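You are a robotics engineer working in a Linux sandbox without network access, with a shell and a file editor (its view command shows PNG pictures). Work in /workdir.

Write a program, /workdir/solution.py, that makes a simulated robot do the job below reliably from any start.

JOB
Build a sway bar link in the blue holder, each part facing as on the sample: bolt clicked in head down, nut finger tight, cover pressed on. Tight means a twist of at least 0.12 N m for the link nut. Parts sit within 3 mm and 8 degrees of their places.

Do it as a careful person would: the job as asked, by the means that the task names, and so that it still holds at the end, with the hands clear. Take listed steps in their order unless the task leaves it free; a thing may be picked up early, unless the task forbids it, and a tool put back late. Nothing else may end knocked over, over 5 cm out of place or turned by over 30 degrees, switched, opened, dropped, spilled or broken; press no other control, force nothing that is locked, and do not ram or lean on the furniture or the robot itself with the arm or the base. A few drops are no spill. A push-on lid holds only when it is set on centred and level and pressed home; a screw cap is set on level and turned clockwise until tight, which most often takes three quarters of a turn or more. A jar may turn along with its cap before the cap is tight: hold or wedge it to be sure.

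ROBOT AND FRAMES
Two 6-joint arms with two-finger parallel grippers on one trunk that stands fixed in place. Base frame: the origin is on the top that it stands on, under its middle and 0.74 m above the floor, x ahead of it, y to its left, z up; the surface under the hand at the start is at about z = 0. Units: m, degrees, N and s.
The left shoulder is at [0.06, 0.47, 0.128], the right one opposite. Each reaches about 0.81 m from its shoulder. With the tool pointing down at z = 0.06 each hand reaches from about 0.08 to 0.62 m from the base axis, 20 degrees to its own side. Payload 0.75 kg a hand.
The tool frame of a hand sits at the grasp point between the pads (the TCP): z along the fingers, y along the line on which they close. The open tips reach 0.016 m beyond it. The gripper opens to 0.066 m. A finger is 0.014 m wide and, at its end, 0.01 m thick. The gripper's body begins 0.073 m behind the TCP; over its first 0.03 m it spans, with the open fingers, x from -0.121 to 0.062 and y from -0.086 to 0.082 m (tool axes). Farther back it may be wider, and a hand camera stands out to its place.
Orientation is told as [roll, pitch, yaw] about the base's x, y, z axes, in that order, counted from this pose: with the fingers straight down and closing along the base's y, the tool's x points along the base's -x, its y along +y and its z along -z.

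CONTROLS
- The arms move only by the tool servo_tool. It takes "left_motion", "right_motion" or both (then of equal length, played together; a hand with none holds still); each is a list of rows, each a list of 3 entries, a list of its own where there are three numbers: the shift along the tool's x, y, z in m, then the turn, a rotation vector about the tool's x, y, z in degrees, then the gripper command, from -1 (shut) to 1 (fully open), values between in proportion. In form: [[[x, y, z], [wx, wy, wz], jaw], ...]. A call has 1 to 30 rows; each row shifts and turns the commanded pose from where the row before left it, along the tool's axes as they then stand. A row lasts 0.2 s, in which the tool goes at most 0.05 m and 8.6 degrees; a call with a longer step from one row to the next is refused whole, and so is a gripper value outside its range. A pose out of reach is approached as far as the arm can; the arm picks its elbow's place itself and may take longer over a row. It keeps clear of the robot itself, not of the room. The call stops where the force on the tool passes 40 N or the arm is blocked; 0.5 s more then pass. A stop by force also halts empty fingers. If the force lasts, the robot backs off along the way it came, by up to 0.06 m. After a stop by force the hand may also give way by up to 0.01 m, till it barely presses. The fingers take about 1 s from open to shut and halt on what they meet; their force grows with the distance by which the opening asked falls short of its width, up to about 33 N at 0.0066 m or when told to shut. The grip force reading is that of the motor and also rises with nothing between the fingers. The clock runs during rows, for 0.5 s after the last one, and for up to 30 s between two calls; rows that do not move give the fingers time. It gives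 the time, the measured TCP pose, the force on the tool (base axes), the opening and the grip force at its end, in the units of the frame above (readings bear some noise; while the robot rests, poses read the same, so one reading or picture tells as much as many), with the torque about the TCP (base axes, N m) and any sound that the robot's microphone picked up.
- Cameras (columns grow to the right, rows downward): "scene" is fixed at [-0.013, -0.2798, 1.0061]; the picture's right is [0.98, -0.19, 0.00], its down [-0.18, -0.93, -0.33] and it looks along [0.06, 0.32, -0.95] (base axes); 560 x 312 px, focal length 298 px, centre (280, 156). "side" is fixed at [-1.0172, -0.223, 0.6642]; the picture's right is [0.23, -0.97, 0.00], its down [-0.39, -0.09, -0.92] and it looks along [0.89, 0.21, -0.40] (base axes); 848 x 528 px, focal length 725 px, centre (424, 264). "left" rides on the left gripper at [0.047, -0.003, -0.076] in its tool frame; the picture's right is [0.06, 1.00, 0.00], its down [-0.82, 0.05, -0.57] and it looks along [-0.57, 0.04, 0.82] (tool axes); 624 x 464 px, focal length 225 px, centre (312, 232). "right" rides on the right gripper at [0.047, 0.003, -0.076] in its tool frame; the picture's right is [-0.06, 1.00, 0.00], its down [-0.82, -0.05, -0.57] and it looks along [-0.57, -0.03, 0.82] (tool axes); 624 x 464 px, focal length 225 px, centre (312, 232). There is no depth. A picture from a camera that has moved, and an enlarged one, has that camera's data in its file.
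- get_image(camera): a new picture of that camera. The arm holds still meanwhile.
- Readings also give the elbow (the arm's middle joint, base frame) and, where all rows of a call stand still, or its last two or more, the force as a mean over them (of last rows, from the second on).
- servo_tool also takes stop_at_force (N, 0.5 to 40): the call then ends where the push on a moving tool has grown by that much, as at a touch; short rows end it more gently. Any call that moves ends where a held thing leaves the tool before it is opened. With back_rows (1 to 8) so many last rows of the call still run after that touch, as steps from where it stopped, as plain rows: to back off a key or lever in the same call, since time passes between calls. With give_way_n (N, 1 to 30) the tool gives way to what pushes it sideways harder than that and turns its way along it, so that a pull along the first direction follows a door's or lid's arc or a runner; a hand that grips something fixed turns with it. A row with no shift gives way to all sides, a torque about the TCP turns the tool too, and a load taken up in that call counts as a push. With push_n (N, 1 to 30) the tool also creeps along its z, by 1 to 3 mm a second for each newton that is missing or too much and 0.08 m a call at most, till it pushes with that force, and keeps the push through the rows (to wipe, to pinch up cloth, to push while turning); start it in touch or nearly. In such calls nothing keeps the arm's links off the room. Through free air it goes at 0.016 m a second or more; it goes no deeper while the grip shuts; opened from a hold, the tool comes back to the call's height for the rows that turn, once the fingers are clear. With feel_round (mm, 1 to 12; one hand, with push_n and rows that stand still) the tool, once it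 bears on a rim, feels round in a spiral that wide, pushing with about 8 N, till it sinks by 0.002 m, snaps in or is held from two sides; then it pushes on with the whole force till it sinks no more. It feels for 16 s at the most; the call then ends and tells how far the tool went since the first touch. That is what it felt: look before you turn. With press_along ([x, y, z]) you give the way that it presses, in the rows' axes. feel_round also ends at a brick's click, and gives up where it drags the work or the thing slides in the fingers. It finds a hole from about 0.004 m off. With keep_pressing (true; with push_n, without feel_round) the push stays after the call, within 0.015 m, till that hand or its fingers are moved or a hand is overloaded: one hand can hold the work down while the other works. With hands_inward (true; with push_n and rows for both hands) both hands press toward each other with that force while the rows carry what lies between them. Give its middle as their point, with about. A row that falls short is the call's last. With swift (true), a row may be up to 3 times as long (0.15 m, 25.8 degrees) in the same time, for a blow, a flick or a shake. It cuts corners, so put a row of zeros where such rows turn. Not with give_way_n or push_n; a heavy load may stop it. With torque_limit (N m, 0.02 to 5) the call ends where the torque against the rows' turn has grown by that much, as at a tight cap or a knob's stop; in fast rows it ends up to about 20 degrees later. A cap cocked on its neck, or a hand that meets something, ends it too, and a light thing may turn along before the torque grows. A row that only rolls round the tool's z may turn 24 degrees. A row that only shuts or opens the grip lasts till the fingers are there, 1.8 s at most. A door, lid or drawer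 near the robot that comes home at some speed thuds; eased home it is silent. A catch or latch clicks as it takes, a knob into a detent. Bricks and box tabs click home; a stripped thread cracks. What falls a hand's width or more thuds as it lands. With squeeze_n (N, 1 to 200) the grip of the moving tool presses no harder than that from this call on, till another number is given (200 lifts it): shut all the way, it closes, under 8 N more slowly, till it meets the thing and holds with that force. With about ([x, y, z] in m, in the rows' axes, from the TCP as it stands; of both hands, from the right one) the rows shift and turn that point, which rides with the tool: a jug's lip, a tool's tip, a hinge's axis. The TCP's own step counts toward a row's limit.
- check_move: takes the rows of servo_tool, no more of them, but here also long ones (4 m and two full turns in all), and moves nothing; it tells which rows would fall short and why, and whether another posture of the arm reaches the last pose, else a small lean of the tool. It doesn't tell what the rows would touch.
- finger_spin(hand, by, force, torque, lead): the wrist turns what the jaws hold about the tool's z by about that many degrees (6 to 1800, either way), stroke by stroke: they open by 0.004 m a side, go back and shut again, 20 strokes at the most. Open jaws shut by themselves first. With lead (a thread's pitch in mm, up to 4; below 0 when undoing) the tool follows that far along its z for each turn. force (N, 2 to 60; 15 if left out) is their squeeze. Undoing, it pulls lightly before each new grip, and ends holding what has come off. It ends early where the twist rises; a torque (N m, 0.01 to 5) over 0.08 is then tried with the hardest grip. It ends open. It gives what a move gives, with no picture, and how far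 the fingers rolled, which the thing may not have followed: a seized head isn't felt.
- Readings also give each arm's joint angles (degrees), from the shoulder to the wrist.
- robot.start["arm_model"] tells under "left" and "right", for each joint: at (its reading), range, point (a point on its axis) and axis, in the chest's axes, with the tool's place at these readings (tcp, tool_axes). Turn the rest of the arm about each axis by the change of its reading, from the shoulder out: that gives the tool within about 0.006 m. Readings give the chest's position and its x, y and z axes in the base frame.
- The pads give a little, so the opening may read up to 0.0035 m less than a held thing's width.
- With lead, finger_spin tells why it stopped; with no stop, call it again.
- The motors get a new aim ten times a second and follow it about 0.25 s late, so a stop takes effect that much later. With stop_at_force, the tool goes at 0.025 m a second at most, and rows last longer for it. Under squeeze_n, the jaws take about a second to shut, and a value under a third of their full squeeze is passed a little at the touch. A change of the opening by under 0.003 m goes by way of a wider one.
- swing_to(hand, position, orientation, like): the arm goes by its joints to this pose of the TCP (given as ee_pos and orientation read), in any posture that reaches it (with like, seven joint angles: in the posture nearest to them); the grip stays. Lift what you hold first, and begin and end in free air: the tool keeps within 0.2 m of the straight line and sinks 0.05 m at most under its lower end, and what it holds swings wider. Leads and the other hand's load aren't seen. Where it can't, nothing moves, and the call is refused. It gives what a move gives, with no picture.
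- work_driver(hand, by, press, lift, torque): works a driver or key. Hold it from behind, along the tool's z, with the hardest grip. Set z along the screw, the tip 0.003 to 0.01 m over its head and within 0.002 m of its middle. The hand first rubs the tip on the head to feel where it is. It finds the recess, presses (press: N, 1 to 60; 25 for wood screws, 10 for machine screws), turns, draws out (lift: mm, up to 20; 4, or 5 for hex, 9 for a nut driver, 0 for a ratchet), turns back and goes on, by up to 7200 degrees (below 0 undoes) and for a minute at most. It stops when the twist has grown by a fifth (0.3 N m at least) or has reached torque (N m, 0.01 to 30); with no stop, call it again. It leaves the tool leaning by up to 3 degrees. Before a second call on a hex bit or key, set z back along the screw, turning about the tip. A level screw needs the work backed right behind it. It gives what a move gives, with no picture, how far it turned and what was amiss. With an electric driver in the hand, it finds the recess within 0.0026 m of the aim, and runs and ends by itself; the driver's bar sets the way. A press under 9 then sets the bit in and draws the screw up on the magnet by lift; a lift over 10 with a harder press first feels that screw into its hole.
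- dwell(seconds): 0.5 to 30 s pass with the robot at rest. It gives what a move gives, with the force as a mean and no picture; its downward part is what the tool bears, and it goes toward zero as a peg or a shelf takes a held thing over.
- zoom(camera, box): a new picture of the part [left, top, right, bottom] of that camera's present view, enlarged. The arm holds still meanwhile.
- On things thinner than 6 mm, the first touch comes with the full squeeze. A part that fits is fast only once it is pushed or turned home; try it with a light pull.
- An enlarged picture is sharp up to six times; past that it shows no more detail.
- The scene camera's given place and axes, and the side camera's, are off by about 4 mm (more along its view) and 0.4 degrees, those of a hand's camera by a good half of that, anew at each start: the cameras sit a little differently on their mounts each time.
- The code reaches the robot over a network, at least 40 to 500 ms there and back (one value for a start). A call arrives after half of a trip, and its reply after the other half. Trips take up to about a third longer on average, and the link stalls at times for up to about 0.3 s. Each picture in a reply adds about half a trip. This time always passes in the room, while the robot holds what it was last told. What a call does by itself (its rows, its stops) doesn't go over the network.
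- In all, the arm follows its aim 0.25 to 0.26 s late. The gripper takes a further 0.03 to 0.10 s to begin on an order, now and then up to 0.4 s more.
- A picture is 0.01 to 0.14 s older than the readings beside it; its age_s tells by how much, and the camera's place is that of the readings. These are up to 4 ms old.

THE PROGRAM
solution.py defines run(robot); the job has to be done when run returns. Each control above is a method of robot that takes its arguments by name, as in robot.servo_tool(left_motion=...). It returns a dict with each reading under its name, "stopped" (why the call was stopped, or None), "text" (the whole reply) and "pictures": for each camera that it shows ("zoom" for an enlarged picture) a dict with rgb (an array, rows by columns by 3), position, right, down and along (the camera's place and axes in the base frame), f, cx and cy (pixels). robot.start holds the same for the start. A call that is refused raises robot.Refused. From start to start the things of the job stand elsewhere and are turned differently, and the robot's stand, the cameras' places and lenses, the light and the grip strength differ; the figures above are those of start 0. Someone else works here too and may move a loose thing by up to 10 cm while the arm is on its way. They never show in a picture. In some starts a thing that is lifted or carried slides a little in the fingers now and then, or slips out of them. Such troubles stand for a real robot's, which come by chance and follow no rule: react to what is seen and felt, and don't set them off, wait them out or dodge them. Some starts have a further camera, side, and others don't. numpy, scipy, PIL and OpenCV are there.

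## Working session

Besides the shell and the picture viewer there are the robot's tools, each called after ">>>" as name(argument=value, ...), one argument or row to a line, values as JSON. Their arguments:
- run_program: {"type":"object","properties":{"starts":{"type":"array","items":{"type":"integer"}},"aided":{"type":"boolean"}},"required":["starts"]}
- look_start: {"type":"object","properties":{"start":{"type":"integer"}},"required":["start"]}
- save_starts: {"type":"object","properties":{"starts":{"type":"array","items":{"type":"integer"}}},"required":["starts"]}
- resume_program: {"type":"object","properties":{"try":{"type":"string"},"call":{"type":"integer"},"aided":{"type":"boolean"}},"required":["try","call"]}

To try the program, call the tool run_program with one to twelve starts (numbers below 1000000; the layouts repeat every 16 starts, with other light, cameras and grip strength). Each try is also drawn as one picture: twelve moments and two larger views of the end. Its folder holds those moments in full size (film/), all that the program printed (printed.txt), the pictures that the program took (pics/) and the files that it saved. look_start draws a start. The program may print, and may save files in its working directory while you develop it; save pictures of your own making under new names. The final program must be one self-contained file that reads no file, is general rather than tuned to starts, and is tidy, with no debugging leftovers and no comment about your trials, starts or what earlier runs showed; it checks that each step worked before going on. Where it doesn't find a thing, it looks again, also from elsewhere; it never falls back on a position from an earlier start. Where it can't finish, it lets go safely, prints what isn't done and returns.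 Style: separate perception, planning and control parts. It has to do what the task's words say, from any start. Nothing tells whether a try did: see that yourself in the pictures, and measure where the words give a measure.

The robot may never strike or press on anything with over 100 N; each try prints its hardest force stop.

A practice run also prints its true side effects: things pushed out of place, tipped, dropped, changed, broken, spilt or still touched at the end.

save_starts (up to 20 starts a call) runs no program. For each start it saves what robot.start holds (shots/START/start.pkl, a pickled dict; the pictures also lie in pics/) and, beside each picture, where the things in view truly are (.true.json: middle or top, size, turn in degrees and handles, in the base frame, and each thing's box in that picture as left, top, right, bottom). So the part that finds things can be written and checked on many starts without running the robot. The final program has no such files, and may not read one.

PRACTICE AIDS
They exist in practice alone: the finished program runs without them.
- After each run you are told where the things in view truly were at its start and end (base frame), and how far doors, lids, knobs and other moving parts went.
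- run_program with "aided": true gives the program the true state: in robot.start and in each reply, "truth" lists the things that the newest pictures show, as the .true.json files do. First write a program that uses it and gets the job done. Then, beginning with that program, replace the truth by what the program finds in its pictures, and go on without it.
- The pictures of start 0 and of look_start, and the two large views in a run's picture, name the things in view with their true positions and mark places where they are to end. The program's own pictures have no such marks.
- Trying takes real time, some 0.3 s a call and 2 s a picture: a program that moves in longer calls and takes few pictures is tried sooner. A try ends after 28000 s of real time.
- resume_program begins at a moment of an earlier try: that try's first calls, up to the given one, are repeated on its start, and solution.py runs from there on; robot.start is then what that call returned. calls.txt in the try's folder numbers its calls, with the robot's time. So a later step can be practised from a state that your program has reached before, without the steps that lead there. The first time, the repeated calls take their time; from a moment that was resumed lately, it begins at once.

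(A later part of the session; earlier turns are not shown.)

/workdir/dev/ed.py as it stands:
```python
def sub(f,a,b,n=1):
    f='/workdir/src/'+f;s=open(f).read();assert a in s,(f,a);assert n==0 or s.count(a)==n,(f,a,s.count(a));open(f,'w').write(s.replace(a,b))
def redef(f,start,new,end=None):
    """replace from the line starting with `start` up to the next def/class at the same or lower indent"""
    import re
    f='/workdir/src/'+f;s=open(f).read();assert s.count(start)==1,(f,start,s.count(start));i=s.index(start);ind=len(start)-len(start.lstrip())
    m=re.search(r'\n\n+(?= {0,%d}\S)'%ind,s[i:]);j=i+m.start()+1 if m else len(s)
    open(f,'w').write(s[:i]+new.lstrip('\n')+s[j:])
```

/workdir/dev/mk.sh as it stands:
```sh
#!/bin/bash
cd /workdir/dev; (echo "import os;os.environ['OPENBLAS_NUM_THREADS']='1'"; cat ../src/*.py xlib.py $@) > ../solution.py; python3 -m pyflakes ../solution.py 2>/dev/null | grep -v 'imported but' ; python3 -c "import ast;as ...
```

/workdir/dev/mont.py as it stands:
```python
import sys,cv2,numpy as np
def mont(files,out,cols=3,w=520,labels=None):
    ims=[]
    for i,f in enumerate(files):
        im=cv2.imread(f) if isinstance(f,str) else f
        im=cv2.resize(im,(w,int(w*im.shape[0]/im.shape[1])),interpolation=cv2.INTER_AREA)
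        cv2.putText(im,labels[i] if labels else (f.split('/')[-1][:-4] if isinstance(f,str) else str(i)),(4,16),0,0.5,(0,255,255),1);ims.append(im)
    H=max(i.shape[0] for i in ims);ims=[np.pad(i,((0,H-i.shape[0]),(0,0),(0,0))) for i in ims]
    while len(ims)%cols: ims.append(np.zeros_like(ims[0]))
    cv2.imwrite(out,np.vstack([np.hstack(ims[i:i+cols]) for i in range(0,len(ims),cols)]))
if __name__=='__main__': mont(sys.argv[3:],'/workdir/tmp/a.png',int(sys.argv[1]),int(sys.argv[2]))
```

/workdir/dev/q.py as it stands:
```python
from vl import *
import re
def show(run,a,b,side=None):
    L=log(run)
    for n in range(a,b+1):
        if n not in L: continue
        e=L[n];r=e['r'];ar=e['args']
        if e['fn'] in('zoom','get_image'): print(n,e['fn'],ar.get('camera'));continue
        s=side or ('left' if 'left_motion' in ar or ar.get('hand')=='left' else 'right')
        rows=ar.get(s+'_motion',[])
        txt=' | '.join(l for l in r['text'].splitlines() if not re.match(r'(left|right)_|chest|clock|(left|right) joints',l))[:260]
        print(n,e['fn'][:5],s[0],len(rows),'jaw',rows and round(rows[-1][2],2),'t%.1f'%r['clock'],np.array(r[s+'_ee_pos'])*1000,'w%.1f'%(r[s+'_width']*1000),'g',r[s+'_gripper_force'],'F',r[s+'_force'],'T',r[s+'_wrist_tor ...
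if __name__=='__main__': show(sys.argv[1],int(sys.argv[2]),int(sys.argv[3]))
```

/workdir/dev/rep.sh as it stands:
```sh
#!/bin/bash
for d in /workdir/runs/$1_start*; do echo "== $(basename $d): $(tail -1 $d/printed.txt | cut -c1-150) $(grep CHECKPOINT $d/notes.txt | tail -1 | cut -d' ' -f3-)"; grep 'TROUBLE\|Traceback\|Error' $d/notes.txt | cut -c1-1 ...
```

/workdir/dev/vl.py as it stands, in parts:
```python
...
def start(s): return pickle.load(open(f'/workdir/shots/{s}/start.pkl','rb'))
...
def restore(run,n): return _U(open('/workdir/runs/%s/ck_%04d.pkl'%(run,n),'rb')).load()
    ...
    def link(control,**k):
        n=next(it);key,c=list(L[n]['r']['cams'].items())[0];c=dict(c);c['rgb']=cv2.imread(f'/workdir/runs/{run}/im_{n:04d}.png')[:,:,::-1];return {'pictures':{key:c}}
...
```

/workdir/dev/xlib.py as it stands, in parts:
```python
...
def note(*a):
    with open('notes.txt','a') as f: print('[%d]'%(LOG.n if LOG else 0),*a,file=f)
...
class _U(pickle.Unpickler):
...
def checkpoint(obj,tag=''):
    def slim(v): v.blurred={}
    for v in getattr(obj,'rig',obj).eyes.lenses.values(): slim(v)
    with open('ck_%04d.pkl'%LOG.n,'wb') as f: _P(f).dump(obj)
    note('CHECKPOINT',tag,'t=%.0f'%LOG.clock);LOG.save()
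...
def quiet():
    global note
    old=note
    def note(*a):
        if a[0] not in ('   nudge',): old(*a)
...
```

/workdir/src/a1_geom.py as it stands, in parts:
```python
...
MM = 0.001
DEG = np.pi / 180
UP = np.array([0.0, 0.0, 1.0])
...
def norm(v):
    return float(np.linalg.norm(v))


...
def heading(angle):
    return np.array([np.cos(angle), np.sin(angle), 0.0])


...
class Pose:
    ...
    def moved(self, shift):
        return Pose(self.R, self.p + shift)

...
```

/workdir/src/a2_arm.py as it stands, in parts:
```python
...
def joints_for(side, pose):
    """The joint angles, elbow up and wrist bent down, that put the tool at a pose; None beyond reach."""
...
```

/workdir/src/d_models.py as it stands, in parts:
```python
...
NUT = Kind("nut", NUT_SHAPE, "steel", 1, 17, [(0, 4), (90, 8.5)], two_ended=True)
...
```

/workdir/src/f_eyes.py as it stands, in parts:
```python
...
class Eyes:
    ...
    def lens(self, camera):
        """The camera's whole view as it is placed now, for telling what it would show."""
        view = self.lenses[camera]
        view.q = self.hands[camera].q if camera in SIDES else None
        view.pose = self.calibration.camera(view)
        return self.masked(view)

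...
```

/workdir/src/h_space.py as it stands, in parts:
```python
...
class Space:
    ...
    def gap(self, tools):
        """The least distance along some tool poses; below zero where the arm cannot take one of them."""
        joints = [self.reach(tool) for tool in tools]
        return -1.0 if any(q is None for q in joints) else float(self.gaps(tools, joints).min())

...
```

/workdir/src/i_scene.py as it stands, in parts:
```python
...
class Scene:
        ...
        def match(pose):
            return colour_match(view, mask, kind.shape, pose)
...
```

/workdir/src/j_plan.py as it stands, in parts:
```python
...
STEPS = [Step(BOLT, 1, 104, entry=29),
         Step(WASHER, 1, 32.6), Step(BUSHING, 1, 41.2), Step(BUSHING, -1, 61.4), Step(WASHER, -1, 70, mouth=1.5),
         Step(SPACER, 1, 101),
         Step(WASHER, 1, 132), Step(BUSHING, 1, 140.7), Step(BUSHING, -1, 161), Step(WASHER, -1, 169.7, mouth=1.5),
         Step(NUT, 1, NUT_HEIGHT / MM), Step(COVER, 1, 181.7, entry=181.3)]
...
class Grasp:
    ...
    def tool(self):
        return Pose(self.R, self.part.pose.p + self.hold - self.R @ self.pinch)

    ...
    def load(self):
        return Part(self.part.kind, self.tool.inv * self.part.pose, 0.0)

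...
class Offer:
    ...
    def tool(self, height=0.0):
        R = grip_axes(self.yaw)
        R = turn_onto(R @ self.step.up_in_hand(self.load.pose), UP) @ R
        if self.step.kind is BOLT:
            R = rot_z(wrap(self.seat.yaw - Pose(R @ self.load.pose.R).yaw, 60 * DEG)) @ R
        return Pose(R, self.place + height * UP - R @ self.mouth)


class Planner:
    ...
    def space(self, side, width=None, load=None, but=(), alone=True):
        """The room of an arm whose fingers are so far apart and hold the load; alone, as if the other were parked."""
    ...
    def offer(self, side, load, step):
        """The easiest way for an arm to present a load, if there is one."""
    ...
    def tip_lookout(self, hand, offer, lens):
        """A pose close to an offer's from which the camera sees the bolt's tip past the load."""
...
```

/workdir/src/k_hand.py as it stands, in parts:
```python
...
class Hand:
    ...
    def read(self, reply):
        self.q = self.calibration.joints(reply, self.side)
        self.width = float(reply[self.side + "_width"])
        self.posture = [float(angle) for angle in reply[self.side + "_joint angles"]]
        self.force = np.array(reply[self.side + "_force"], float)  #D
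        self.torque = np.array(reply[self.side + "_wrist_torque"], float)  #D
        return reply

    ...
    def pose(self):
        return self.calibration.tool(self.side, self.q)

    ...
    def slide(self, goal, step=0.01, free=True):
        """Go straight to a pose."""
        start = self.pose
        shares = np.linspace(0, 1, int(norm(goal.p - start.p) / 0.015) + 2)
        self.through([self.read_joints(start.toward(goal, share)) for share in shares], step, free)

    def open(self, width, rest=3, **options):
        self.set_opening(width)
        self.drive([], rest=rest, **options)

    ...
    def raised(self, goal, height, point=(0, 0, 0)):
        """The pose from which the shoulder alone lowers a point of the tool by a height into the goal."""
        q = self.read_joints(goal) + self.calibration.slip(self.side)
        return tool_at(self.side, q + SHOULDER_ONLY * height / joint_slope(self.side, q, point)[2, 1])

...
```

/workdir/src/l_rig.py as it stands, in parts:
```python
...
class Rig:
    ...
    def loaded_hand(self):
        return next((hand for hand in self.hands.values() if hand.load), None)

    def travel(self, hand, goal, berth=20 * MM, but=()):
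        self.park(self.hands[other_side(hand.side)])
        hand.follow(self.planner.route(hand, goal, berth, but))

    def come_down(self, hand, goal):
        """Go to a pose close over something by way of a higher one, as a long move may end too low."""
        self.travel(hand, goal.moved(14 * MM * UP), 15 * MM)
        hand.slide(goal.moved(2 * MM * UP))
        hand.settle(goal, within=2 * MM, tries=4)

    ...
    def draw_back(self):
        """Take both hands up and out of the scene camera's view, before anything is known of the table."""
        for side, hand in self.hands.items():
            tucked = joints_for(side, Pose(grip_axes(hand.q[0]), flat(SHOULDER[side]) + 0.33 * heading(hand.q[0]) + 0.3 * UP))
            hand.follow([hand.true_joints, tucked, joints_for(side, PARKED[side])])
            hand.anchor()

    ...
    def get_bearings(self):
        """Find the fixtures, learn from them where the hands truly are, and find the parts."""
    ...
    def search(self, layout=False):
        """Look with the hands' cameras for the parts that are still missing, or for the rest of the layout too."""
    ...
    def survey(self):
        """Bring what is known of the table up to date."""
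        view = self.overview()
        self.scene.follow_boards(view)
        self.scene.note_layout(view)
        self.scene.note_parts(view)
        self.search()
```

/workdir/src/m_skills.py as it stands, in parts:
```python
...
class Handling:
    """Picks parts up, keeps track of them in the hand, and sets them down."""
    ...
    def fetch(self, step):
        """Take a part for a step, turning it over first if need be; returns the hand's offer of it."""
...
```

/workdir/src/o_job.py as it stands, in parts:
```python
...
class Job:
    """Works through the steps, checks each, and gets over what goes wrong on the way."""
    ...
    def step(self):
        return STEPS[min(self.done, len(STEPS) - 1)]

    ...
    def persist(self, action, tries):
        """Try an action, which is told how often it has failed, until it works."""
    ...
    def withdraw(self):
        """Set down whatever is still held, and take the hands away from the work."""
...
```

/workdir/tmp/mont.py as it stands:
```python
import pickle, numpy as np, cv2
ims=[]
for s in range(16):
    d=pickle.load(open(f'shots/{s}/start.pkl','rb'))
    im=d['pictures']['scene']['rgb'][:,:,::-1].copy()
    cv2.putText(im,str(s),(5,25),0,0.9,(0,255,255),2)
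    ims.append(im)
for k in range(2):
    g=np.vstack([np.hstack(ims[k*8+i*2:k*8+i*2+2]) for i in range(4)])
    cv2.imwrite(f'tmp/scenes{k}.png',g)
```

>>> run_program(
  starts=[127,126,128,114,116,117,118,119,121,122],
)

```text
start 127: the program ran to its end; ended at 1411 s after 907 calls; force stops 0; side effects: none; picture: runs/047_start127/film.png
truly, at the start (base frame, m): dished washer middle [0.183, 0.255, 0.023], turned -94.0 degrees; red bushing middle [0.0, 0.246, 0.01], turned 46.0 degrees; red bushing middle [-0.019, -0.099, 0.029], turned -91.0 degrees; dished washer middle [0.11, -0.165, 0.018], turned -91.0 degrees; black spacer middle [0.05, 0.343, 0.008], turned 85.0 degrees; dished washer middle [0.046, -0.099, 0.023], turned -91.0 degrees; red bushing middle [0.264, -0.066, 0.01], turned -160.0 degrees; red bushing middle [0.248, 0.25, 0.029], turned -94.0 degrees; dished washer middle [0.124, 0.325, 0.018], turned -94.0 degrees; long link bolt middle [0.253, 0.315, 0.091], turned -94.0 degrees; link nut middle [-0.02, -0.164, 0.023], turned -91.0 degrees; yellow nut cover middle [-0.02, -0.27, 0.009], turned 90.0 degrees; sample link middle [0.34, -0.04, 0.094], turned -90.0 degrees; sample sign middle [0.34, -0.165, 0.023], turned -90.0 degrees; bolt board middle [0.186, 0.29, 0.017], turned -94.0 degrees; nut board middle [0.046, -0.134, 0.013], turned -91.0 degrees
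truly, at the end (base frame, m): dished washer middle [0.12, 0.05, 0.132], turned -114.0 degrees; red bushing middle [0.12, 0.049, 0.041], turned 75.0 degrees; red bushing middle [0.121, 0.05, 0.062], turned -136.0 degrees; dished washer middle [0.121, 0.05, 0.07], turned -91.0 degrees; black spacer middle [0.12, 0.05, 0.101], turned -7.0 degrees; dished washer middle [0.12, 0.05, 0.033], turned -74.0 degrees; red bushing middle [0.12, 0.05, 0.141], turned -83.0 degrees; red bushing middle [0.12, 0.05, 0.162], turned -127.0 degrees; dished washer middle [0.12, 0.05, 0.17], turned -105.0 degrees; long link bolt middle [0.12, 0.05, 0.104], turned -151.0 degrees; link nut middle [0.12, 0.05, 0.178], turned -162.0 degrees; yellow nut cover middle [0.12, 0.05, 0.183], turned 52.0 degrees; washer fluid jug middle [0.54, -0.42, 0.135], turned -82.0 degrees; bolt board middle [0.184, 0.29, 0.017], turned -94.0 degrees; grease tube middle [0.54, 0.41, 0.075], turned -96.0 degrees; sample sign middle [0.34, -0.165, 0.023], turned -90.0 degrees
The link is built: bolt clicked in, nut tight, cover pressed on.

start 126: the program ran to its end; ended at 1175 s after 869 calls; force stops 0; side effects: none; picture: runs/047_start126/film.png
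truly, at the start (base frame, m): dished washer middle [0.266, 0.187, 0.023], turned -51.0 degrees; red bushing middle [0.072, 0.319, 0.01], turned 166.0 degrees; red bushing middle [0.018, -0.165, 0.029], turned -101.0 degrees; dished washer middle [0.132, -0.255, 0.018], turned -101.0 degrees; black spacer middle [0.14, -0.015, 0.036], turned 151.0 degrees; dished washer middle [0.081, -0.178, 0.023], turned -101.0 degrees; red bushing middle [0.114, -0.071, 0.01], turned -174.0 degrees; red bushing middle [0.317, 0.227, 0.029], turned -51.0 degrees; dished washer middle [0.175, 0.197, 0.018], turned -51.0 degrees; long link bolt middle [0.277, 0.278, 0.091], turned -51.0 degrees; link nut middle [0.005, -0.229, 0.023], turned -101.0 degrees; yellow nut cover middle [0.222, -0.174, 0.009], turned 76.0 degrees; sample link middle [0.34, -0.09, 0.094], turned -90.0 degrees; sample sign middle [0.34, -0.215, 0.023], turned -90.0 degrees; bolt board middle [0.245, 0.214, 0.017], turned -51.0 degrees; nut board middle [0.074, -0.212, 0.013], turned -101.0 degrees
truly, at the end (base frame, m): dished washer middle [0.12, 0.0, 0.032], turned -106.0 degrees; red bushing middle [0.12, 0.0, 0.041], turned 142.0 degrees; red bushing middle [0.12, -0.001, 0.161], turned -126.0 degrees; dished washer middle [0.12, 0.0, 0.17], turned -85.0 degrees; black spacer middle [0.12, 0.0, 0.101], turned 106.0 degrees; dished washer middle [0.12, 0.0, 0.132], turned -131.0 degrees; red bushing middle [0.12, 0.0, 0.141], turned 165.0 degrees; red bushing middle [0.12, 0.001, 0.062], turned -84.0 degrees; dished washer middle [0.119, 0.0, 0.07], turned -63.0 degrees; long link bolt middle [0.12, 0.0, 0.104], turned -89.0 degrees; link nut middle [0.12, 0.0, 0.178], turned -172.0 degrees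; yellow nut cover middle [0.12, 0.0, 0.183], turned 92.0 degrees; washer fluid jug middle [0.54, -0.47, 0.135], turned -82.0 degrees; grease tube middle [0.54, 0.36, 0.075], turned -96.0 degrees; bolt board middle [0.245, 0.214, 0.017], turned -51.0 degrees; sample sign middle [0.34, -0.215, 0.023], turned -90.0 degrees
The link is built: bolt clicked in, nut tight, cover pressed on.

start 128: the program ran to its end; ended at 1222 s after 746 calls; force stops 0; side effects: none; picture: runs/047_start128/film.png
truly, at the start (base frame, m): dished washer middle [0.058, 0.124, 0.023], turned -73.0 degrees; red bushing middle [-0.071, 0.221, 0.014], turned -158.0 degrees; red bushing middle [0.008, -0.259, 0.029], turned -66.0 degrees; dished washer middle [0.153, -0.267, 0.018], turned -66.0 degrees; black spacer middle [0.097, -0.028, 0.036], turned 175.0 degrees; dished washer middle [0.068, -0.233, 0.023], turned -66.0 degrees; red bushing middle [0.056, -0.181, 0.01], turned 121.0 degrees; red bushing middle [0.12, 0.143, 0.029], turned -73.0 degrees; dished washer middle [-0.023, 0.167, 0.018], turned -73.0 degrees; long link bolt middle [0.101, 0.205, 0.091], turned -73.0 degrees; link nut middle [0.034, -0.319, 0.023], turned -66.0 degrees; yellow nut cover middle [0.074, -0.344, 0.018], turned -62.0 degrees; sample link middle [0.29, -0.14, 0.094], turned -90.0 degrees; washer fluid jug middle [0.49, -0.52, 0.135], turned -82.0 degrees; sample sign middle [0.29, -0.265, 0.023], turned -90.0 degrees; bolt board middle [0.048, 0.158, 0.017], turned -73.0 degrees
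truly, at the end (base frame, m): dished washer middle [0.07, -0.049, 0.132], turned -61.0 degrees; red bushing middle [0.07, -0.05, 0.041], turned -8.0 degrees; red bushing middle [0.07, -0.051, 0.062], turned -86.0 degrees; dished washer middle [0.07, -0.051, 0.07], turned -41.0 degrees; black spacer middle [0.07, -0.05, 0.101], turned -105.0 degrees; dished washer middle [0.07, -0.05, 0.033], turned -44.0 degrees; red bushing middle [0.07, -0.05, 0.141], turned 108.0 degrees; red bushing middle [0.07, -0.051, 0.162], turned -73.0 degrees; dished washer middle [0.07, -0.05, 0.17], turned -64.0 degrees; long link bolt middle [0.07, -0.05, 0.104], turned -89.0 degrees; link nut middle [0.07, -0.05, 0.178], turned -88.0 degrees; yellow nut cover middle [0.07, -0.05, 0.183], turned -59.0 degrees; washer fluid jug middle [0.49, -0.52, 0.135], turned -82.0 degrees; sample sign middle [0.29, -0.265, 0.023], turned -90.0 degrees; grease tube middle [0.49, 0.31, 0.075], turned -96.0 degrees; nut board middle [0.082, -0.265, 0.013], turned -66.0 degrees
Trying again: the bolt has slipped out of the fingers.
The link is built: bolt clicked in, nut tight, cover pressed on.

start 114: the program ran to its end; ended at 1237 s after 794 calls; force stops 0; side effects: none; picture: runs/047_start114/film.png
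truly, at the start (base frame, m): dished washer middle [0.22, 0.199, 0.023], turned -91.0 degrees; red bushing middle [0.158, 0.321, 0.013], turned -36.0 degrees; red bushing middle [0.025, -0.16, 0.029], turned -89.0 degrees; dished washer middle [0.157, -0.222, 0.018], turned -89.0 degrees; black spacer middle [0.201, 0.361, 0.028], turned -152.0 degrees; dished washer middle [0.09, -0.158, 0.023], turned -89.0 degrees; red bushing middle [0.252, 0.042, 0.01], turned 127.0 degrees; red bushing middle [0.285, 0.198, 0.029], turned -91.0 degrees; dished washer middle [0.156, 0.266, 0.018], turned -91.0 degrees; long link bolt middle [0.286, 0.263, 0.091], turned -91.0 degrees; link nut middle [0.027, -0.225, 0.023], turned -89.0 degrees; yellow nut cover middle [0.149, 0.029, 0.017], turned -130.0 degrees; sample link middle [0.34, -0.04, 0.094], turned -90.0 degrees; sample sign middle [0.34, -0.165, 0.023], turned -90.0 degrees; bolt board middle [0.221, 0.234, 0.017], turned -91.0 degrees; grease tube middle [0.54, 0.41, 0.075], turned -96.0 degrees
truly, at the end (base frame, m): dished washer middle [0.121, 0.05, 0.032], turned -111.0 degrees; red bushing middle [0.12, 0.05, 0.141], turned -100.0 degrees; red bushing middle [0.12, 0.05, 0.161], turned 80.0 degrees; dished washer middle [0.12, 0.05, 0.17], turned 96.0 degrees; black spacer middle [0.12, 0.05, 0.101], turned -3.0 degrees; dished washer middle [0.12, 0.051, 0.132], turned 142.0 degrees; red bushing middle [0.121, 0.05, 0.041], turned 125.0 degrees; red bushing middle [0.12, 0.049, 0.062], turned -126.0 degrees; dished washer middle [0.12, 0.05, 0.07], turned -114.0 degrees; long link bolt middle [0.12, 0.05, 0.104], turned -150.0 degrees; link nut middle [0.12, 0.05, 0.178], turned 135.0 degrees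; yellow nut cover middle [0.12, 0.05, 0.182], turned 147.0 degrees; washer fluid jug middle [0.54, -0.42, 0.135], turned -82.0 degrees; grease tube middle [0.54, 0.41, 0.075], turned -96.0 degrees; bolt board middle [0.221, 0.235, 0.017], turned -91.0 degrees; sample sign middle [0.34, -0.165, 0.023], turned -90.0 degrees
Trying again: a cover is not where it was seen.
The link is built: bolt clicked in, nut tight, cover pressed on.

start 116: the program ran to its end; ended at 1338 s after 816 calls; force stops 0; side effects: none; picture: runs/047_start116/film.png
truly, at the start (base frame, m): dished washer middle [0.18, -0.207, 0.023], turned 80.0 degrees; red bushing middle [-0.032, -0.18, 0.01], turned 134.0 degrees; red bushing middle [0.154, 0.136, 0.029], turned 95.0 degrees; dished washer middle [0.019, 0.19, 0.018], turned 95.0 degrees; black spacer middle [0.271, -0.338, 0.028], turned -67.0 degrees; dished washer middle [0.089, 0.13, 0.023], turned 95.0 degrees; red bushing middle [0.098, 0.289, 0.01], turned -42.0 degrees; red bushing middle [0.116, -0.196, 0.029], turned 80.0 degrees; dished washer middle [0.232, -0.283, 0.018], turned 80.0 degrees; long link bolt middle [0.104, -0.26, 0.091], turned 80.0 degrees; link nut middle [0.148, 0.2, 0.023], turned 95.0 degrees; yellow nut cover middle [0.104, -0.034, 0.017], turned 92.0 degrees; bolt board middle [0.174, -0.242, 0.017], turned 80.0 degrees; nut board middle [0.086, 0.165, 0.013], turned 95.0 degrees
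truly, at the end (base frame, m): dished washer middle [0.13, 0.0, 0.132], turned 79.0 degrees; red bushing middle [0.13, 0.0, 0.041], turned 111.0 degrees; red bushing middle [0.13, 0.0, 0.062], turned 84.0 degrees; dished washer middle [0.131, 0.0, 0.07], turned 108.0 degrees; black spacer middle [0.13, 0.0, 0.101], turned -35.0 degrees; dished washer middle [0.13, 0.0, 0.033], turned 112.0 degrees; red bushing middle [0.13, 0.0, 0.141], turned -102.0 degrees; red bushing middle [0.13, 0.001, 0.162], turned 106.0 degrees; dished washer middle [0.13, -0.001, 0.17], turned 152.0 degrees; long link bolt middle [0.13, 0.0, 0.104], turned 91.0 degrees; link nut middle [0.13, 0.0, 0.178], turned 39.0 degrees; yellow nut cover middle [0.13, 0.0, 0.183], turned 131.0 degrees; bolt board middle [0.174, -0.242, 0.017], turned 80.0 degrees
The link is built: bolt clicked in, nut tight, cover pressed on.

start 117: the program ran to its end; ended at 1256 s after 863 calls; force stops 0; side effects: none; picture: runs/047_start117/film.png
truly, at the start (base frame, m): dished washer middle [0.157, 0.109, 0.023], turned -105.0 degrees; red bushing middle [0.14, 0.189, 0.023], turned -177.0 degrees; red bushing middle [0.082, -0.226, 0.029], turned -126.0 degrees; dished washer middle [0.149, -0.355, 0.018], turned -126.0 degrees; black spacer middle [0.2, -0.063, 0.008], turned 179.0 degrees; dished washer middle [0.135, -0.264, 0.023], turned -126.0 degrees; red bushing middle [0.211, -0.313, 0.019], turned -92.0 degrees; red bushing middle [0.219, 0.092, 0.029], turned -105.0 degrees; dished washer middle [0.111, 0.189, 0.018], turned -105.0 degrees; long link bolt middle [0.237, 0.154, 0.091], turned -105.0 degrees; link nut middle [0.044, -0.278, 0.023], turned -126.0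 degrees; yellow nut cover middle [0.246, -0.066, 0.009], turned 59.0 degrees; grease tube middle [0.54, 0.31, 0.075], turned -96.0 degrees; sample sign middle [0.34, -0.265, 0.023], turned -90.0 degrees; sample link middle [0.34, -0.14, 0.094], turned -90.0 degrees; washer fluid jug middle [0.54, -0.52, 0.135], turned -82.0 degrees
truly, at the end (base frame, m): dished washer middle [0.12, -0.05, 0.132], turned -98.0 degrees; red bushing middle [0.121, -0.05, 0.041], turned 100.0 degrees; red bushing middle [0.12, -0.05, 0.062], turned -135.0 degrees; dished washer middle [0.12, -0.05, 0.07], turned -121.0 degrees; black spacer middle [0.119, -0.05, 0.101], turned -49.0 degrees; dished washer middle [0.12, -0.05, 0.033], turned -130.0 degrees; red bushing middle [0.12, -0.05, 0.141], turned -12.0 degrees; red bushing middle [0.121, -0.05, 0.162], turned -104.0 degrees; dished washer middle [0.12, -0.049, 0.17], turned -113.0 degrees; long link bolt middle [0.12, -0.05, 0.104], turned -150.0 degrees; link nut middle [0.12, -0.05, 0.178], turned -159.0 degrees; yellow nut cover middle [0.12, -0.05, 0.183], turned 43.0 degrees; washer fluid jug middle [0.54, -0.52, 0.135], turned -82.0 degrees; sample sign middle [0.34, -0.265, 0.023], turned -90.0 degrees; nut board middle [0.114, -0.292, 0.013], turned -126.0 degrees; grease tube middle [0.54, 0.31, 0.075], turned -96.0 degrees
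Trying again: the right arm finds no free way.
Trying again: the right arm finds no free way.
Trying again: the right arm finds no free way.
The link is built: bolt clicked in, nut tight, cover pressed on.

start 118: the program ran to its end; ended at 1537 s after 846 calls; force stops 0; side effects: none; picture: runs/047_start118/film.png
truly, at the start (base frame, m): dished washer middle [0.152, 0.252, 0.023], turned -72.0 degrees; red bushing middle [0.092, 0.324, 0.019], turned 157.0 degrees; red bushing middle [0.1, -0.074, 0.029], turned -95.0 degrees; dished washer middle [0.223, -0.151, 0.018], turned -95.0 degrees; black spacer middle [0.133, 0.02, 0.036], turned -49.0 degrees; dished washer middle [0.164, -0.08, 0.023], turned -95.0 degrees; red bushing middle [0.039, -0.249, 0.01], turned -164.0 degrees; red bushing middle [0.214, 0.271, 0.029], turned -72.0 degrees; dished washer middle [0.071, 0.294, 0.018], turned -72.0 degrees; long link bolt middle [0.194, 0.333, 0.091], turned -72.0 degrees; link nut middle [0.094, -0.139, 0.023], turned -95.0 degrees; yellow nut cover middle [-0.022, -0.108, 0.009], turned -88.0 degrees; sample link middle [0.34, -0.04, 0.094], turned -90.0 degrees; sample sign middle [0.34, -0.165, 0.023], turned -90.0 degrees; nut board middle [0.161, -0.115, 0.013], turned -95.0 degrees; grease tube middle [0.54, 0.41, 0.075], turned -96.0 degrees
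truly, at the end (base frame, m): dished washer middle [0.12, 0.05, 0.032], turned -109.0 degrees; red bushing middle [0.12, 0.05, 0.041], turned -159.0 degrees; red bushing middle [0.121, 0.05, 0.161], turned -165.0 degrees; dished washer middle [0.121, 0.05, 0.17], turned -175.0 degrees; black spacer middle [0.12, 0.05, 0.101], turned -44.0 degrees; dished washer middle [0.12, 0.051, 0.132], turned -167.0 degrees; red bushing middle [0.12, 0.05, 0.141], turned 129.0 degrees; red bushing middle [0.12, 0.049, 0.062], turned -120.0 degrees; dished washer middle [0.12, 0.05, 0.07], turned 59.0 degrees; long link bolt middle [0.12, 0.05, 0.104], turned -91.0 degrees; link nut middle [0.12, 0.05, 0.178], turned 130.0 degrees; yellow nut cover middle [0.12, 0.05, 0.182], turned -135.0 degrees; washer fluid jug middle [0.54, -0.42, 0.135], turned -82.0 degrees; bolt board middle [0.142, 0.285, 0.017], turned -72.0 degrees; grease tube middle [0.54, 0.41, 0.075], turned -96.0 degrees; sample sign middle [0.34, -0.165, 0.023], turned -90.0 degrees
Trying again: the left arm finds no free way.
Trying again: the left arm finds no free way.
Trying again: the left arm finds no free way.
The link is built: bolt clicked in, nut tight, cover pressed on.

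start 119: the program ran to its end; ended at 1234 s after 840 calls; force stops 0; side effects: none; picture: runs/047_start119/film.png
truly, at the start (base frame, m): dished washer middle [0.192, 0.128, 0.023], turned -70.0 degrees; red bushing middle [0.087, 0.22, 0.013], turned -145.0 degrees; red bushing middle [0.046, -0.245, 0.029], turned -108.0 degrees; dished washer middle [0.15, -0.346, 0.018], turned -108.0 degrees; black spacer middle [0.215, -0.086, 0.028], turned 139.0 degrees; dished washer middle [0.108, -0.265, 0.023], turned -108.0 degrees; red bushing middle [0.091, -0.087, 0.018], turned 58.0 degrees; red bushing middle [0.253, 0.15, 0.029], turned -70.0 degrees; dished washer middle [0.108, 0.167, 0.018], turned -70.0 degrees; long link bolt middle [0.231, 0.211, 0.091], turned -70.0 degrees; link nut middle [0.026, -0.307, 0.023], turned -108.0 degrees; yellow nut cover middle [0.115, -0.155, 0.009], turned 145.0 degrees; sample link middle [0.29, -0.14, 0.094], turned -90.0 degrees; sample sign middle [0.29, -0.265, 0.023], turned -90.0 degrees; bolt board middle [0.18, 0.161, 0.017], turned -70.0 degrees; grease tube middle [0.49, 0.31, 0.075], turned -96.0 degrees
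truly, at the end (base frame, m): dished washer middle [0.07, -0.051, 0.032], turned -62.0 degrees; red bushing middle [0.07, -0.05, 0.141], turned -41.0 degrees; red bushing middle [0.07, -0.049, 0.161], turned -98.0 degrees; dished washer middle [0.07, -0.05, 0.17], turned -77.0 degrees; black spacer middle [0.07, -0.05, 0.101], turned -144.0 degrees; dished washer middle [0.07, -0.05, 0.132], turned -124.0 degrees; red bushing middle [0.07, -0.05, 0.041], turned 179.0 degrees; red bushing middle [0.07, -0.049, 0.062], turned -87.0 degrees; dished washer middle [0.07, -0.05, 0.07], turned -93.0 degrees; long link bolt middle [0.07, -0.05, 0.104], turned -89.0 degrees; link nut middle [0.07, -0.05, 0.178], turned -162.0 degrees; yellow nut cover middle [0.07, -0.05, 0.183], turned 156.0 degrees; washer fluid jug middle [0.49, -0.52, 0.135], turned -82.0 degrees; sample sign middle [0.29, -0.265, 0.023], turned -90.0 degrees; grease tube middle [0.49, 0.31, 0.075], turned -96.0 degrees; nut board middle [0.097, -0.298, 0.013], turned -108.0 degrees
Trying again: the bushing has turned in the fingers.
The link is built: bolt clicked in, nut tight, cover pressed on.

start 121: the program ran to its end; ended at 1507 s after 877 calls; force stops 0; side effects: none; picture: runs/047_start121/film.png
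truly, at the start (base frame, m): dished washer middle [0.125, 0.144, 0.023], turned -60.0 degrees; red bushing middle [0.273, 0.05, 0.01], turned 171.0 degrees; red bushing middle [0.032, -0.17, 0.029], turned -109.0 degrees; dished washer middle [0.132, -0.274, 0.018], turned -109.0 degrees; black spacer middle [0.219, -0.094, 0.028], turned -145.0 degrees; dished washer middle [0.093, -0.191, 0.023], turned -109.0 degrees; red bushing middle [0.098, 0.046, 0.01], turned 55.0 degrees; red bushing middle [0.181, 0.177, 0.029], turned -60.0 degrees; dished washer middle [0.036, 0.168, 0.018], turned -60.0 degrees; long link bolt middle [0.149, 0.233, 0.091], turned -60.0 degrees; link nut middle [0.01, -0.231, 0.023], turned -109.0 degrees; yellow nut cover middle [0.254, -0.148, 0.009], turned 23.0 degrees; sample link middle [0.34, -0.14, 0.094], turned -90.0 degrees; grease tube middle [0.54, 0.31, 0.075], turned -96.0 degrees; sample sign middle [0.34, -0.265, 0.023], turned -90.0 degrees; bolt board middle [0.108, 0.175, 0.017], turned -60.0 degrees
truly, at the end (base frame, m): dished washer middle [0.12, -0.05, 0.032], turned -67.0 degrees; red bushing middle [0.12, -0.05, 0.041], turned -165.0 degrees; red bushing middle [0.12, -0.05, 0.161], turned -136.0 degrees; dished washer middle [0.12, -0.05, 0.17], turned -106.0 degrees; black spacer middle [0.119, -0.05, 0.101], turned -152.0 degrees; dished washer middle [0.12, -0.05, 0.132], turned -134.0 degrees; red bushing middle [0.12, -0.05, 0.141], turned 49.0 degrees; red bushing middle [0.12, -0.05, 0.062], turned -76.0 degrees; dished washer middle [0.12, -0.05, 0.07], turned -53.0 degrees; long link bolt middle [0.12, -0.05, 0.104], turned -91.0 degrees; link nut middle [0.12, -0.05, 0.178], turned -172.0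 degrees; yellow nut cover middle [0.12, -0.05, 0.183], turned 60.0 degrees; washer fluid jug middle [0.54, -0.52, 0.135], turned -82.0 degrees; sample sign middle [0.34, -0.265, 0.023], turned -90.0 degrees; grease tube middle [0.54, 0.31, 0.075], turned -96.0 degrees; sample link middle [0.34, -0.14, 0.094], turned -90.0 degrees
The link is built: bolt clicked in, nut tight, cover pressed on.

start 122: the program ran to its end; ended at 1190 s after 857 calls; force stops 0; side effects: none; picture: runs/047_start122/film.png
truly, at the start (base frame, m): dished washer middle [0.205, 0.226, 0.023], turned -114.0 degrees; red bushing middle [0.325, 0.345, 0.01], turned 83.0 degrees; red bushing middle [0.105, -0.14, 0.029], turned -95.0 degrees; dished washer middle [0.23, -0.216, 0.018], turned -95.0 degrees; black spacer middle [0.194, 0.039, 0.028], turned 16.0 degrees; dished washer middle [0.17, -0.146, 0.023], turned -95.0 degrees; red bushing middle [0.137, 0.027, 0.018], turned 167.0 degrees; red bushing middle [0.264, 0.199, 0.029], turned -114.0 degrees; dished washer middle [0.172, 0.311, 0.018], turned -114.0 degrees; long link bolt middle [0.291, 0.259, 0.091], turned -114.0 degrees; link nut middle [0.1, -0.205, 0.023], turned -95.0 degrees; yellow nut cover middle [0.211, -0.012, 0.009], turned -140.0 degrees; sample link middle [0.34, -0.04, 0.094], turned -90.0 degrees; sample sign middle [0.34, -0.165, 0.023], turned -90.0 degrees; bolt board middle [0.219, 0.258, 0.017], turned -114.0 degrees; nut board middle [0.167, -0.181, 0.013], turned -95.0 degrees
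truly, at the end (base frame, m): dished washer middle [0.12, 0.05, 0.032], turned -135.0 degrees; red bushing middle [0.12, 0.05, 0.141], turned 100.0 degrees; red bushing middle [0.12, 0.049, 0.161], turned -85.0 degrees; dished washer middle [0.12, 0.05, 0.17], turned -71.0 degrees; black spacer middle [0.12, 0.05, 0.101], turned 57.0 degrees; dished washer middle [0.12, 0.049, 0.132], turned -102.0 degrees; red bushing middle [0.121, 0.05, 0.041], turned -133.0 degrees; red bushing middle [0.12, 0.05, 0.061], turned -134.0 degrees; dished washer middle [0.121, 0.05, 0.07], turned -110.0 degrees; long link bolt middle [0.12, 0.05, 0.104], turned -150.0 degrees; link nut middle [-0.023, -0.144, 0.004], turned -31.0 degrees; yellow nut cover middle [0.211, -0.012, 0.009], turned -140.0 degrees; washer fluid jug middle [0.54, -0.42, 0.135], turned -82.0 degrees; bolt board middle [0.219, 0.258, 0.017], turned -114.0 degrees; grease tube middle [0.54, 0.41, 0.075], turned -96.0 degrees; sample sign middle [0.34, -0.165, 0.023], turned -90.0 degrees
Trying again: the left arm finds no free way.
Trying again: the left arm finds no free way.
Trying again: the left arm finds no free way.
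Trying again: the right arm finds no free way.
Trying again: the right arm finds no free way.
Trying again: the right arm finds no free way.
Trying again: the right arm finds no free way.
Trying again: the right arm finds no free way.
Trying again: the right arm finds no free way.
Trying again: the right arm finds no free way.
Trying again: the right arm finds no free way.
Trying again: the right arm finds no free way.
Stopped, because the right arm finds no free way. Not done: nut, cover
```

```bash
cd /workdir/dev; ./rep.sh 047
```

```text
== 047_start114: The link is built: bolt clicked in, nut tight, cover pressed on. held cover t=1202
[738] a cover is not where it was seen
== 047_start116: The link is built: bolt clicked in, nut tight, cover pressed on. held cover t=1293
== 047_start117: The link is built: bolt clicked in, nut tight, cover pressed on. held cover t=1222
[347] the right arm finds no free way
[348] the right arm finds no free way
[349] the right arm finds no free way
== 047_start118: The link is built: bolt clicked in, nut tight, cover pressed on. held cover t=1475
[238] the left arm finds no free way
[239] the left arm finds no free way
[240] the left arm finds no free way
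== 047_start119: The link is built: bolt clicked in, nut tight, cover pressed on. held cover t=1200
[240] the bushing has turned in the fingers
== 047_start121: The link is built: bolt clicked in, nut tight, cover pressed on. held cover t=1469
== 047_start122: Stopped, because the right arm finds no free way. Not done: nut, cover held nut t=1169
[442] the left arm finds no free way
[443] the left arm finds no free way
[444] the left arm finds no free way
[781] the right arm finds no free way
[782] the right arm finds no free way
[783] the right arm finds no free way
== 047_start126: The link is built: bolt clicked in, nut tight, cover pressed on. held cover t=1138
== 047_start127: The link is built: bolt clicked in, nut tight, cover pressed on. held cover t=1352
== 047_start128: The link is built: bolt clicked in, nut tight, cover pressed on. held cover t=1180
[76] the bolt has slipped out of the fingers
```

```bash
cd /workdir/dev; for x in "117 343 352" "122 438 447" "122 770 800"; do set -- $x; awk -F'[][]' -v a=$2 -v b=$3 '$2>=a && $2<=b' ../runs/047_start$1/notes.txt | grep -v "settled\|refit" | cut -c1-170 | head -14; echo; done; python3 - <<'E'
from vl import *
for run,n,k in (('047_start117',347,5),('047_start118',238,3),('047_start122',442,6),('047_start122',781,10)):
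    rig=restore(run,n);h=rig.loaded_hand();P=rig.planner
    k=len(rig.scene.stack);step=STEPS[k];offer=P.offer(h.side,h.load,step)
    goal=P.tip_lookout(h,offer,rig.eyes.lens(h.side));sp=P.space(h.side,h.width,h.load,alone=False)
    print(run,h.side,step.kind.name,(goal.p-offer.tool().p)*1000,[joints_for(h.side,goal.moved(z*MM*UP)) is not None and (joints_for(h.side,goal.moved(z*MM*UP))/DEG).round(1) for z in (0,14)],sp.gap([goal]),sp.gap([goal.moved(14*MM*UP)]))
E
```

```text
[345] gripped 14.7 [-0.34  0.22  1.23]
[347] load 0.53 [ 0.   -0.09  0.47 -1.19 -0.85  2.68] [-5.34 -0.09  9.08] [-50.85   0.02 -26.4 ]
[347] OFFER right cost 2.6 [  61.92   33.87   63.58   52.91  118.9  -116.95]
[347] CHECKPOINT held spacer t=468
[347] TROUBLE the right arm finds no free way
[348] OFFER right cost 2.6 [  61.92   33.87   63.58   52.91  118.9  -116.95]
[348] CHECKPOINT held spacer t=470
[348] TROUBLE the right arm finds no free way
[349] OFFER right cost 2.6 [  61.92   33.87   63.58   52.91  118.9  -116.95]
[349] CHECKPOINT held spacer t=472
[349] TROUBLE the right arm finds no free way
[350] SET DOWN [ -29.83 -136.33   27.61] axis [ 0.85 -0.31 -0.42] tilt 2.4402375187084155

[440] gripped 26.2 [0.94 0.14 0.38]
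[442] load 0.59 [-0.81  0.09 -0.03  0.43  0.18  0.71] [ 2.17  0.09 10.04] [ 49.62   0.46 -28.64]
[442] OFFER left cost 1.6 [-61.85  33.71  64.96 -49.58 117.37 -60.87]
[442] CHECKPOINT held bushing t=693
[442] TROUBLE the left arm finds no free way
[443] OFFER left cost 1.6 [-61.85  33.71  64.96 -49.58 117.37 -60.87]
[443] CHECKPOINT held bushing t=694
[443] TROUBLE the left arm finds no free way
[444] OFFER left cost 1.6 [-61.85  33.71  64.96 -49.58 117.37 -60.87]
[444] CHECKPOINT held bushing t=696
[444] TROUBLE the left arm finds no free way
[445] SET DOWN [ 13.73 174.85  19.33] axis [ 0.49  0.41 -0.77] tilt 20.014222729587342

[770] TAKE nut ('nut board', 3) right cost 1.9 clearance 7 bite 2.5 axis [ 0.  0. -1.]
[779] gripped 16.3 [-0.46  0.5  -0.87]
[781] load 0.69 [ 0.01  0.12  0.01  0.06 -0.12  0.52] [-0.51  0.12 13.33] [  0.23   0.09 -57.3 ]
[781] OFFER right cost 1.5 [ 83.15  39.5   34.75   0.1  105.97   3.17]
[781] CHECKPOINT held nut t=1073
[781] TROUBLE the right arm finds no free way
[782] OFFER right cost 1.5 [ 83.15  39.5   34.75   0.1  105.97   3.17]
[782] CHECKPOINT held nut t=1075
[782] TROUBLE the right arm finds no free way
[783] OFFER right cost 1.5 [ 83.15  39.5   34.75   0.1  105.97   3.17]
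[783] CHECKPOINT held nut t=1077
[783] TROUBLE the right arm finds no free way
[784] SET DOWN [ -19.64 -140.38   19.97] axis [ 0.  0. -1.] tilt 0.2427435778669162
[788] set [ 0.18 -0.99 -1.64] [ 1.7 -2.8  0.8]

047_start117 right spacer [-0.  0.  7.] [array([  61.9,   33.7,   62.6,   53.4,  119.6, -115.8]), array([  61.9,   33.4,   60.4,   54.6,  121.1, -113.5])] 0.006999999999999937 -1.0
047_start118 left bushing [0. 0. 7.] [array([-90.8,  31.5,  52.6,  21.4, 119.1,  45.9]), array([-90.8,  32.1,  49. ,  22.1, 121.9,  47.2])] 0.007007038182764918 -1.0
047_start122 left bushing [-7.94  1.31 22.45] [array([-61.8,  33.5,  64. , -55.2, 120.4, -64.4]), array([-61.8,  33.1,  61.9, -56.4, 121.8, -66.7])] 0.022855165359199146 -1.0
047_start122 right nut [ 1.82 10.29  7.23] [array([ 83.1,  40.5,  31.5,  -0.1, 105.2,   3.1]), array([ 83.1,  44. ,  22. ,  -0.1, 111.2,   3.1])] 0.0070025057806691 -1.0
```

```bash
cd /workdir/dev; python3 - <<'E'
from ed import *
sub('l_rig.py','''        self.travel(hand, goal.moved(14 * MM * UP), 15 * MM)
        hand.slide(goal.moved(2 * MM * UP))
''','''        self.travel(hand, hand.raised(goal, 14 * MM), 15 * MM)
        hand.slide(hand.raised(goal, 2 * MM))
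''')
E
for x in "128 62 100" "114 730 760" "119 232 256"; do set -- $x; awk -F'[][]' -v a=$2 -v b=$3 '$2>=a && $2<=b' ../runs/047_start$1/notes.txt | grep -v "settled\|  seen\|sample" | cut -c1-170 | head -24; echo; done; python3 q.py 047_start128 72 78
```

```text
[62] set [-0.35 -1.05  3.83] [ -4.3 -12.5  -3. ]
[65] CHECKPOINT step 0 t=164
[65] TAKE bolt ('bolt board', 3) left cost 0.4 clearance 7 bite 8.0 axis [ 0.03 -0.17 -0.98]
[69] refit bolt 0.54 [-0.47 -0.65 -0.04  0.01 -0.3   0.04] [ 99.74 202.02  90.96]
[71] refit bolt 0.65 [ 0.11  0.24  0.09  0.1   0.05 -0.  ] [ 99.85 202.26  91.05]
[75] gripped 8.4 [ 0.93 -0.49 -0.37]
[76] TROUBLE the bolt has slipped out of the fingers
[89] TAKE bolt ('bolt board', 3) left cost 0.4 clearance 7 bite 8.0 axis [-0.03 -0.17 -0.98]
[91] refit bolt 0.68 [ 0.11 -1.09  0.04  0.02 -0.39  0.03] [100.31 201.58  91.04]
[93] refit bolt 0.67 [0.31 0.26 0.18 0.1  0.04 0.  ] [100.62 201.84  91.22]
[97] gripped 8.4 [0.19 0.65 0.94]
[99]    end 0.71 [2.09 0.09 8.53]
[100] load 0.6 [-0.08  0.21 -1.1   1.29 -0.11  6.9 ] [14.76  0.21 77.38] [-10.37  -0.11 -56.35]
[100] OFFER left cost 0.5 [-87.32  27.42  58.89  -4.12  84.11  22.75]
[100] CHECKPOINT held bolt t=222

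[736] sight 0.62 190 [  0.14  -0.3    1.66  -1.36   0.11 -15.78] [118.49  48.35 178.96]
[736] CHECKPOINT step 11 t=1158
[738] examined cover [ -0.8  162.1    7.46] [-0.   -0.02  1.  ] -> [  0.14 168.88  13.58] [-1.    0.03  0.01] [(0.03, 3), (0.03, 91), (0.03, 91), (0.03, 88), (0.03, 89)]
[738] TROUBLE a cover is not where it was seen
[750] search ['cover'] -0.02 0.17
[757] examined cover [ 20.   240.87   8.34] [-0.04 -0.05  1.  ] -> [ 19.97 238.65   8.1 ] [0.   0.01 1.  ] [(0.75, 1), (0.4, 7), (0.21, 98), (0.18, 178), (0.21, 104)]
[760] TAKE cover None left cost 0.7 clearance 7 bite 4.0 axis [-0.03 -0.18 -0.98]

[234] load 0.71 [ 0.    0.01 -0.01 -0.02  0.01  0.03] [1.63 0.03 8.55] [10.17 -0.01 56.39]
[238] load 0.71 [-0.01 -0.01  0.01  0.03 -0.01 -0.01] [1.62 0.03 8.56] [10.16 -0.04 56.39]
[239] sunk [-0.09 -2.12 -7.34]
[240] load 0.77 [ 0.29  0.06 -0.47  1.05  9.61 -0.21] [1.91 0.09 8.09] [19.43 -1.11 53.89]
[240] TROUBLE the bushing has turned in the fingers
[241] OFFER left cost 0.7 [-88.17  17.72  72.9    0.52  69.53   1.74]
[241] CHECKPOINT held bushing t=441
[244] load 0.71 [-0.02 -0.   -0.03  0.01 -0.21  0.01] [1.9  0.08 8.06] [19.23 -1.12 53.96]
[245] sight 0.69 215 [-1.4  -1.23 -0.2   0.1  -0.37  0.  ] [ 77.08 -47.68 173.8 ]
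[253] load 0.76 [-0.02 -0.    0.11  0.03  0.14  0.04] [1.87 0.08 8.17] [19.37 -1.13 53.91]
[255] load 0.75 [ 0.01  0.01 -0.   -0.04  0.01  0.04] [1.88 0.08 8.17] [19.37 -1.09 53.91]

72 servo l 5 jaw -0.27 t181.3 [105.6 200.3 164.7] w24.5 g 0.0 F [1.2, -0.3, 6.5] T 0.05 q6 0.0  
73 servo l 4 jaw -0.27 t182.8 [105.  199.7 167.3] w24.5 g 0.0 F [-0.2, -5.4, -1.5] T 0.04 q6 0.0  
74 servo l 4 jaw -0.27 t184.3 [105.7 199.  165.6] w24.5 g 0.0 F [-0.4, 1.7, 3.6] T -0.03 q6 -0.2  
75 servo l 4 jaw -1.0 t186.2 [105.8 198.7 165.5] w8.4 g 28.8 F [0.8, 2.4, 5.6] T 0.04 q6 -0.1  
76 servo l 8 jaw -1.0 t188.5 [106.7 198.7 200.5] w0.0 g 20.5 F [0.8, -1.8, -7.5] T -0.05 q6 0.0  
77 servo l 3 jaw -0.64 t190.0 [106.9 198.7 202.3] w11.9 g 0.1 F [-0.1, -4.3, -2.3] T 0.0 q6 0.1  
78 servo l 2 jaw -0.64 t191.1 [107.6 198.4 202.6] w11.9 g 0.1 F [1.0, 2.5, -2.3] T -0.02 q6 0.0  
```

```bash
cd /workdir/dev; python3 - <<'E'
import glob,re,os,numpy as np
for d in sorted(glob.glob('/workdir/runs/0[34]*_start*')):
    if not os.path.exists(d+'/notes.txt'): continue
    L=open(d+'/notes.txt').read().splitlines()
    if len(L)<150: continue
    ev=[];kind=None;prev=''
    for l in L:
        m=re.match(r'\[(\d+)\] TAKE (\w+)',l)
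        if m: kind=m.group(2);k=0;touched=False
        if re.search(r'\] (sunk|pressed|down)',l): touched=True
        m=re.match(r'\[(\d+)\] load (\S+) \[(.*?)\]',l)
        if m:
            v=np.array(m.group(3).split(),float);k+=1
            sh=np.linalg.norm(v[:3]);tu=np.linalg.norm(v[3:5])
            if not touched and ((k>1 and (sh>1 or tu>3)) or (k==1 and (sh>3 or tu>7))): ev.append('%s:%s#%d %.1fmm %.0fdeg'%(m.group(1),kind,k,sh,tu))
        if 'slipped' in l: ev.append('SLIP '+l[:6]+kind)
    print(os.path.basename(d),'; '.join(ev)[:230])
E
```

```text
031_start81 
031_start83 398:nut#2 1.2mm 1deg
031_start86 
031_start88 
037_start80 SLIP [57] Tbolt
037_start82 261:spacer#2 0.1mm 180deg; 430:nut#2 2.0mm 1deg
037_start84 
037_start85 
037_start87 
037_start89 
037_start90 226:spacer#2 1.7mm 2deg
037_start92 
040_start102 
040_start103 
040_start105 476:nut#2 2.0mm 2deg
040_start91 
040_start93 
040_start94 148:bushing#2 0.3mm 5deg; 240:spacer#1 8.4mm 14deg; 242:spacer#2 22.9mm 146deg; 245:spacer#3 16.7mm 133deg; 248:spacer#4 1.5mm 1deg; 271:spacer#5 2.0mm 0deg; 274:spacer#6 2.0mm 0deg; 312:spacer#3 0.7mm 4deg
040_start95 
040_start96 220:spacer#3 1.6mm 180deg; 246:spacer#1 4.5mm 1deg; 248:spacer#2 1.3mm 2deg; 259:spacer#3 5.5mm 176deg; 263:spacer#4 12.3mm 171deg; 266:spacer#5 4.4mm 7deg; 275:spacer#6 2.4mm 7deg; 279:spacer#7 2.4mm 2deg; 286:spacer#9 4.8mm 12de
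046_start104 267:washer#3 4.3mm 1deg
046_start108 
046_start109 260:bushing#2 3.0mm 3deg; 725:cover#1 3.1mm 1deg
046_start110 
046_start111 
046_start112 303:spacer#2 2.5mm 1deg
046_start97 
046_start99 403:nut#2 1.9mm 1deg
047_start114 384:bushing#2 2.2mm 2deg; 480:nut#3 2.0mm 1deg
047_start116 
047_start117 
047_start118 488:bushing#2 1.9mm 0deg
047_start119 287:washer#2 2.6mm 5deg; 441:bushing#2 2.5mm 0deg
047_start121 155:washer#1 3.1mm 0deg; 617:nut#2 1.8mm 1deg
047_start122 365:washer#2 1.6mm 0deg
047_start126 
047_start127 264:spacer#1 3.2mm 1deg
047_start128 SLIP [76] Tbolt; 283:spacer#2 2.4mm 1deg
```

```bash
cd /workdir/dev; cat > y6.py <<'E'
quiet()
_check=Handling.check_load;_take=Handling.take
ARMED=[];RNG=None
def take(self,grasp):
    self.fresh=True;_take(self,grasp)
def check_load(self,hand):
    if getattr(self,'fresh',False) and ARMED and hand.load.kind is ARMED[0] and hand.holds:
        ARMED.pop(0);d=RNG.uniform(*SIDEWAYS)*MM*heading(RNG.uniform(0,7))+RNG.uniform(0,30)*MM*UP
        try: hand.slide(hand.pose.moved(d))
        except Stuck: pass
        note('DROPPING',hand.load.kind.name,hand.pose.p*1000);hand.open(hand.width+8*MM);hand.open(0)
    self.fresh=False
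    return _check(self,hand)
Handling.take=take;Handling.check_load=check_load
SIDEWAYS=(2,25)
def begin(robot):
    global RNG
    RNG=np.random.default_rng(int(abs(robot.start['left_ee_pos'][0])*1e4+robot.start['pictures']['scene']['f']*1e3))
    job=Job(robot);job.rig.draw_back();job.persist(lambda f: job.rig.get_bearings(),3);checkpoint(job,'bearings');job.persist(job.prepare,8)
    return job
def steps(job,n,drop):
    while job.done<n:
        if job.done in drop: ARMED.append(job.step.kind)
        checkpoint(job,'step %d'%job.done);job.persist(job.work,10);job.done,job.heard=job.done+1,len(job.rig.link.sounds)
E
cat > z4.py <<'E'
def main(robot):
    job=begin(robot);H=job.builder.handling
    try: steps(job,5,(1,3,4))
    except Stuck as e: print('FAILED',job.done,e);job.withdraw()
    job.done=10;ARMED[:]=[NUT];checkpoint(job,'nut')
    def act(f):
        if f: job.rig.survey()
        return H.fetch(STEPS[10])
    try: job.persist(act,8);print('nut fetched')
    except Stuck as e: print('FAILED nut',e)
E
./mk.sh y6.py z4.py
```

```text
(no output)
```

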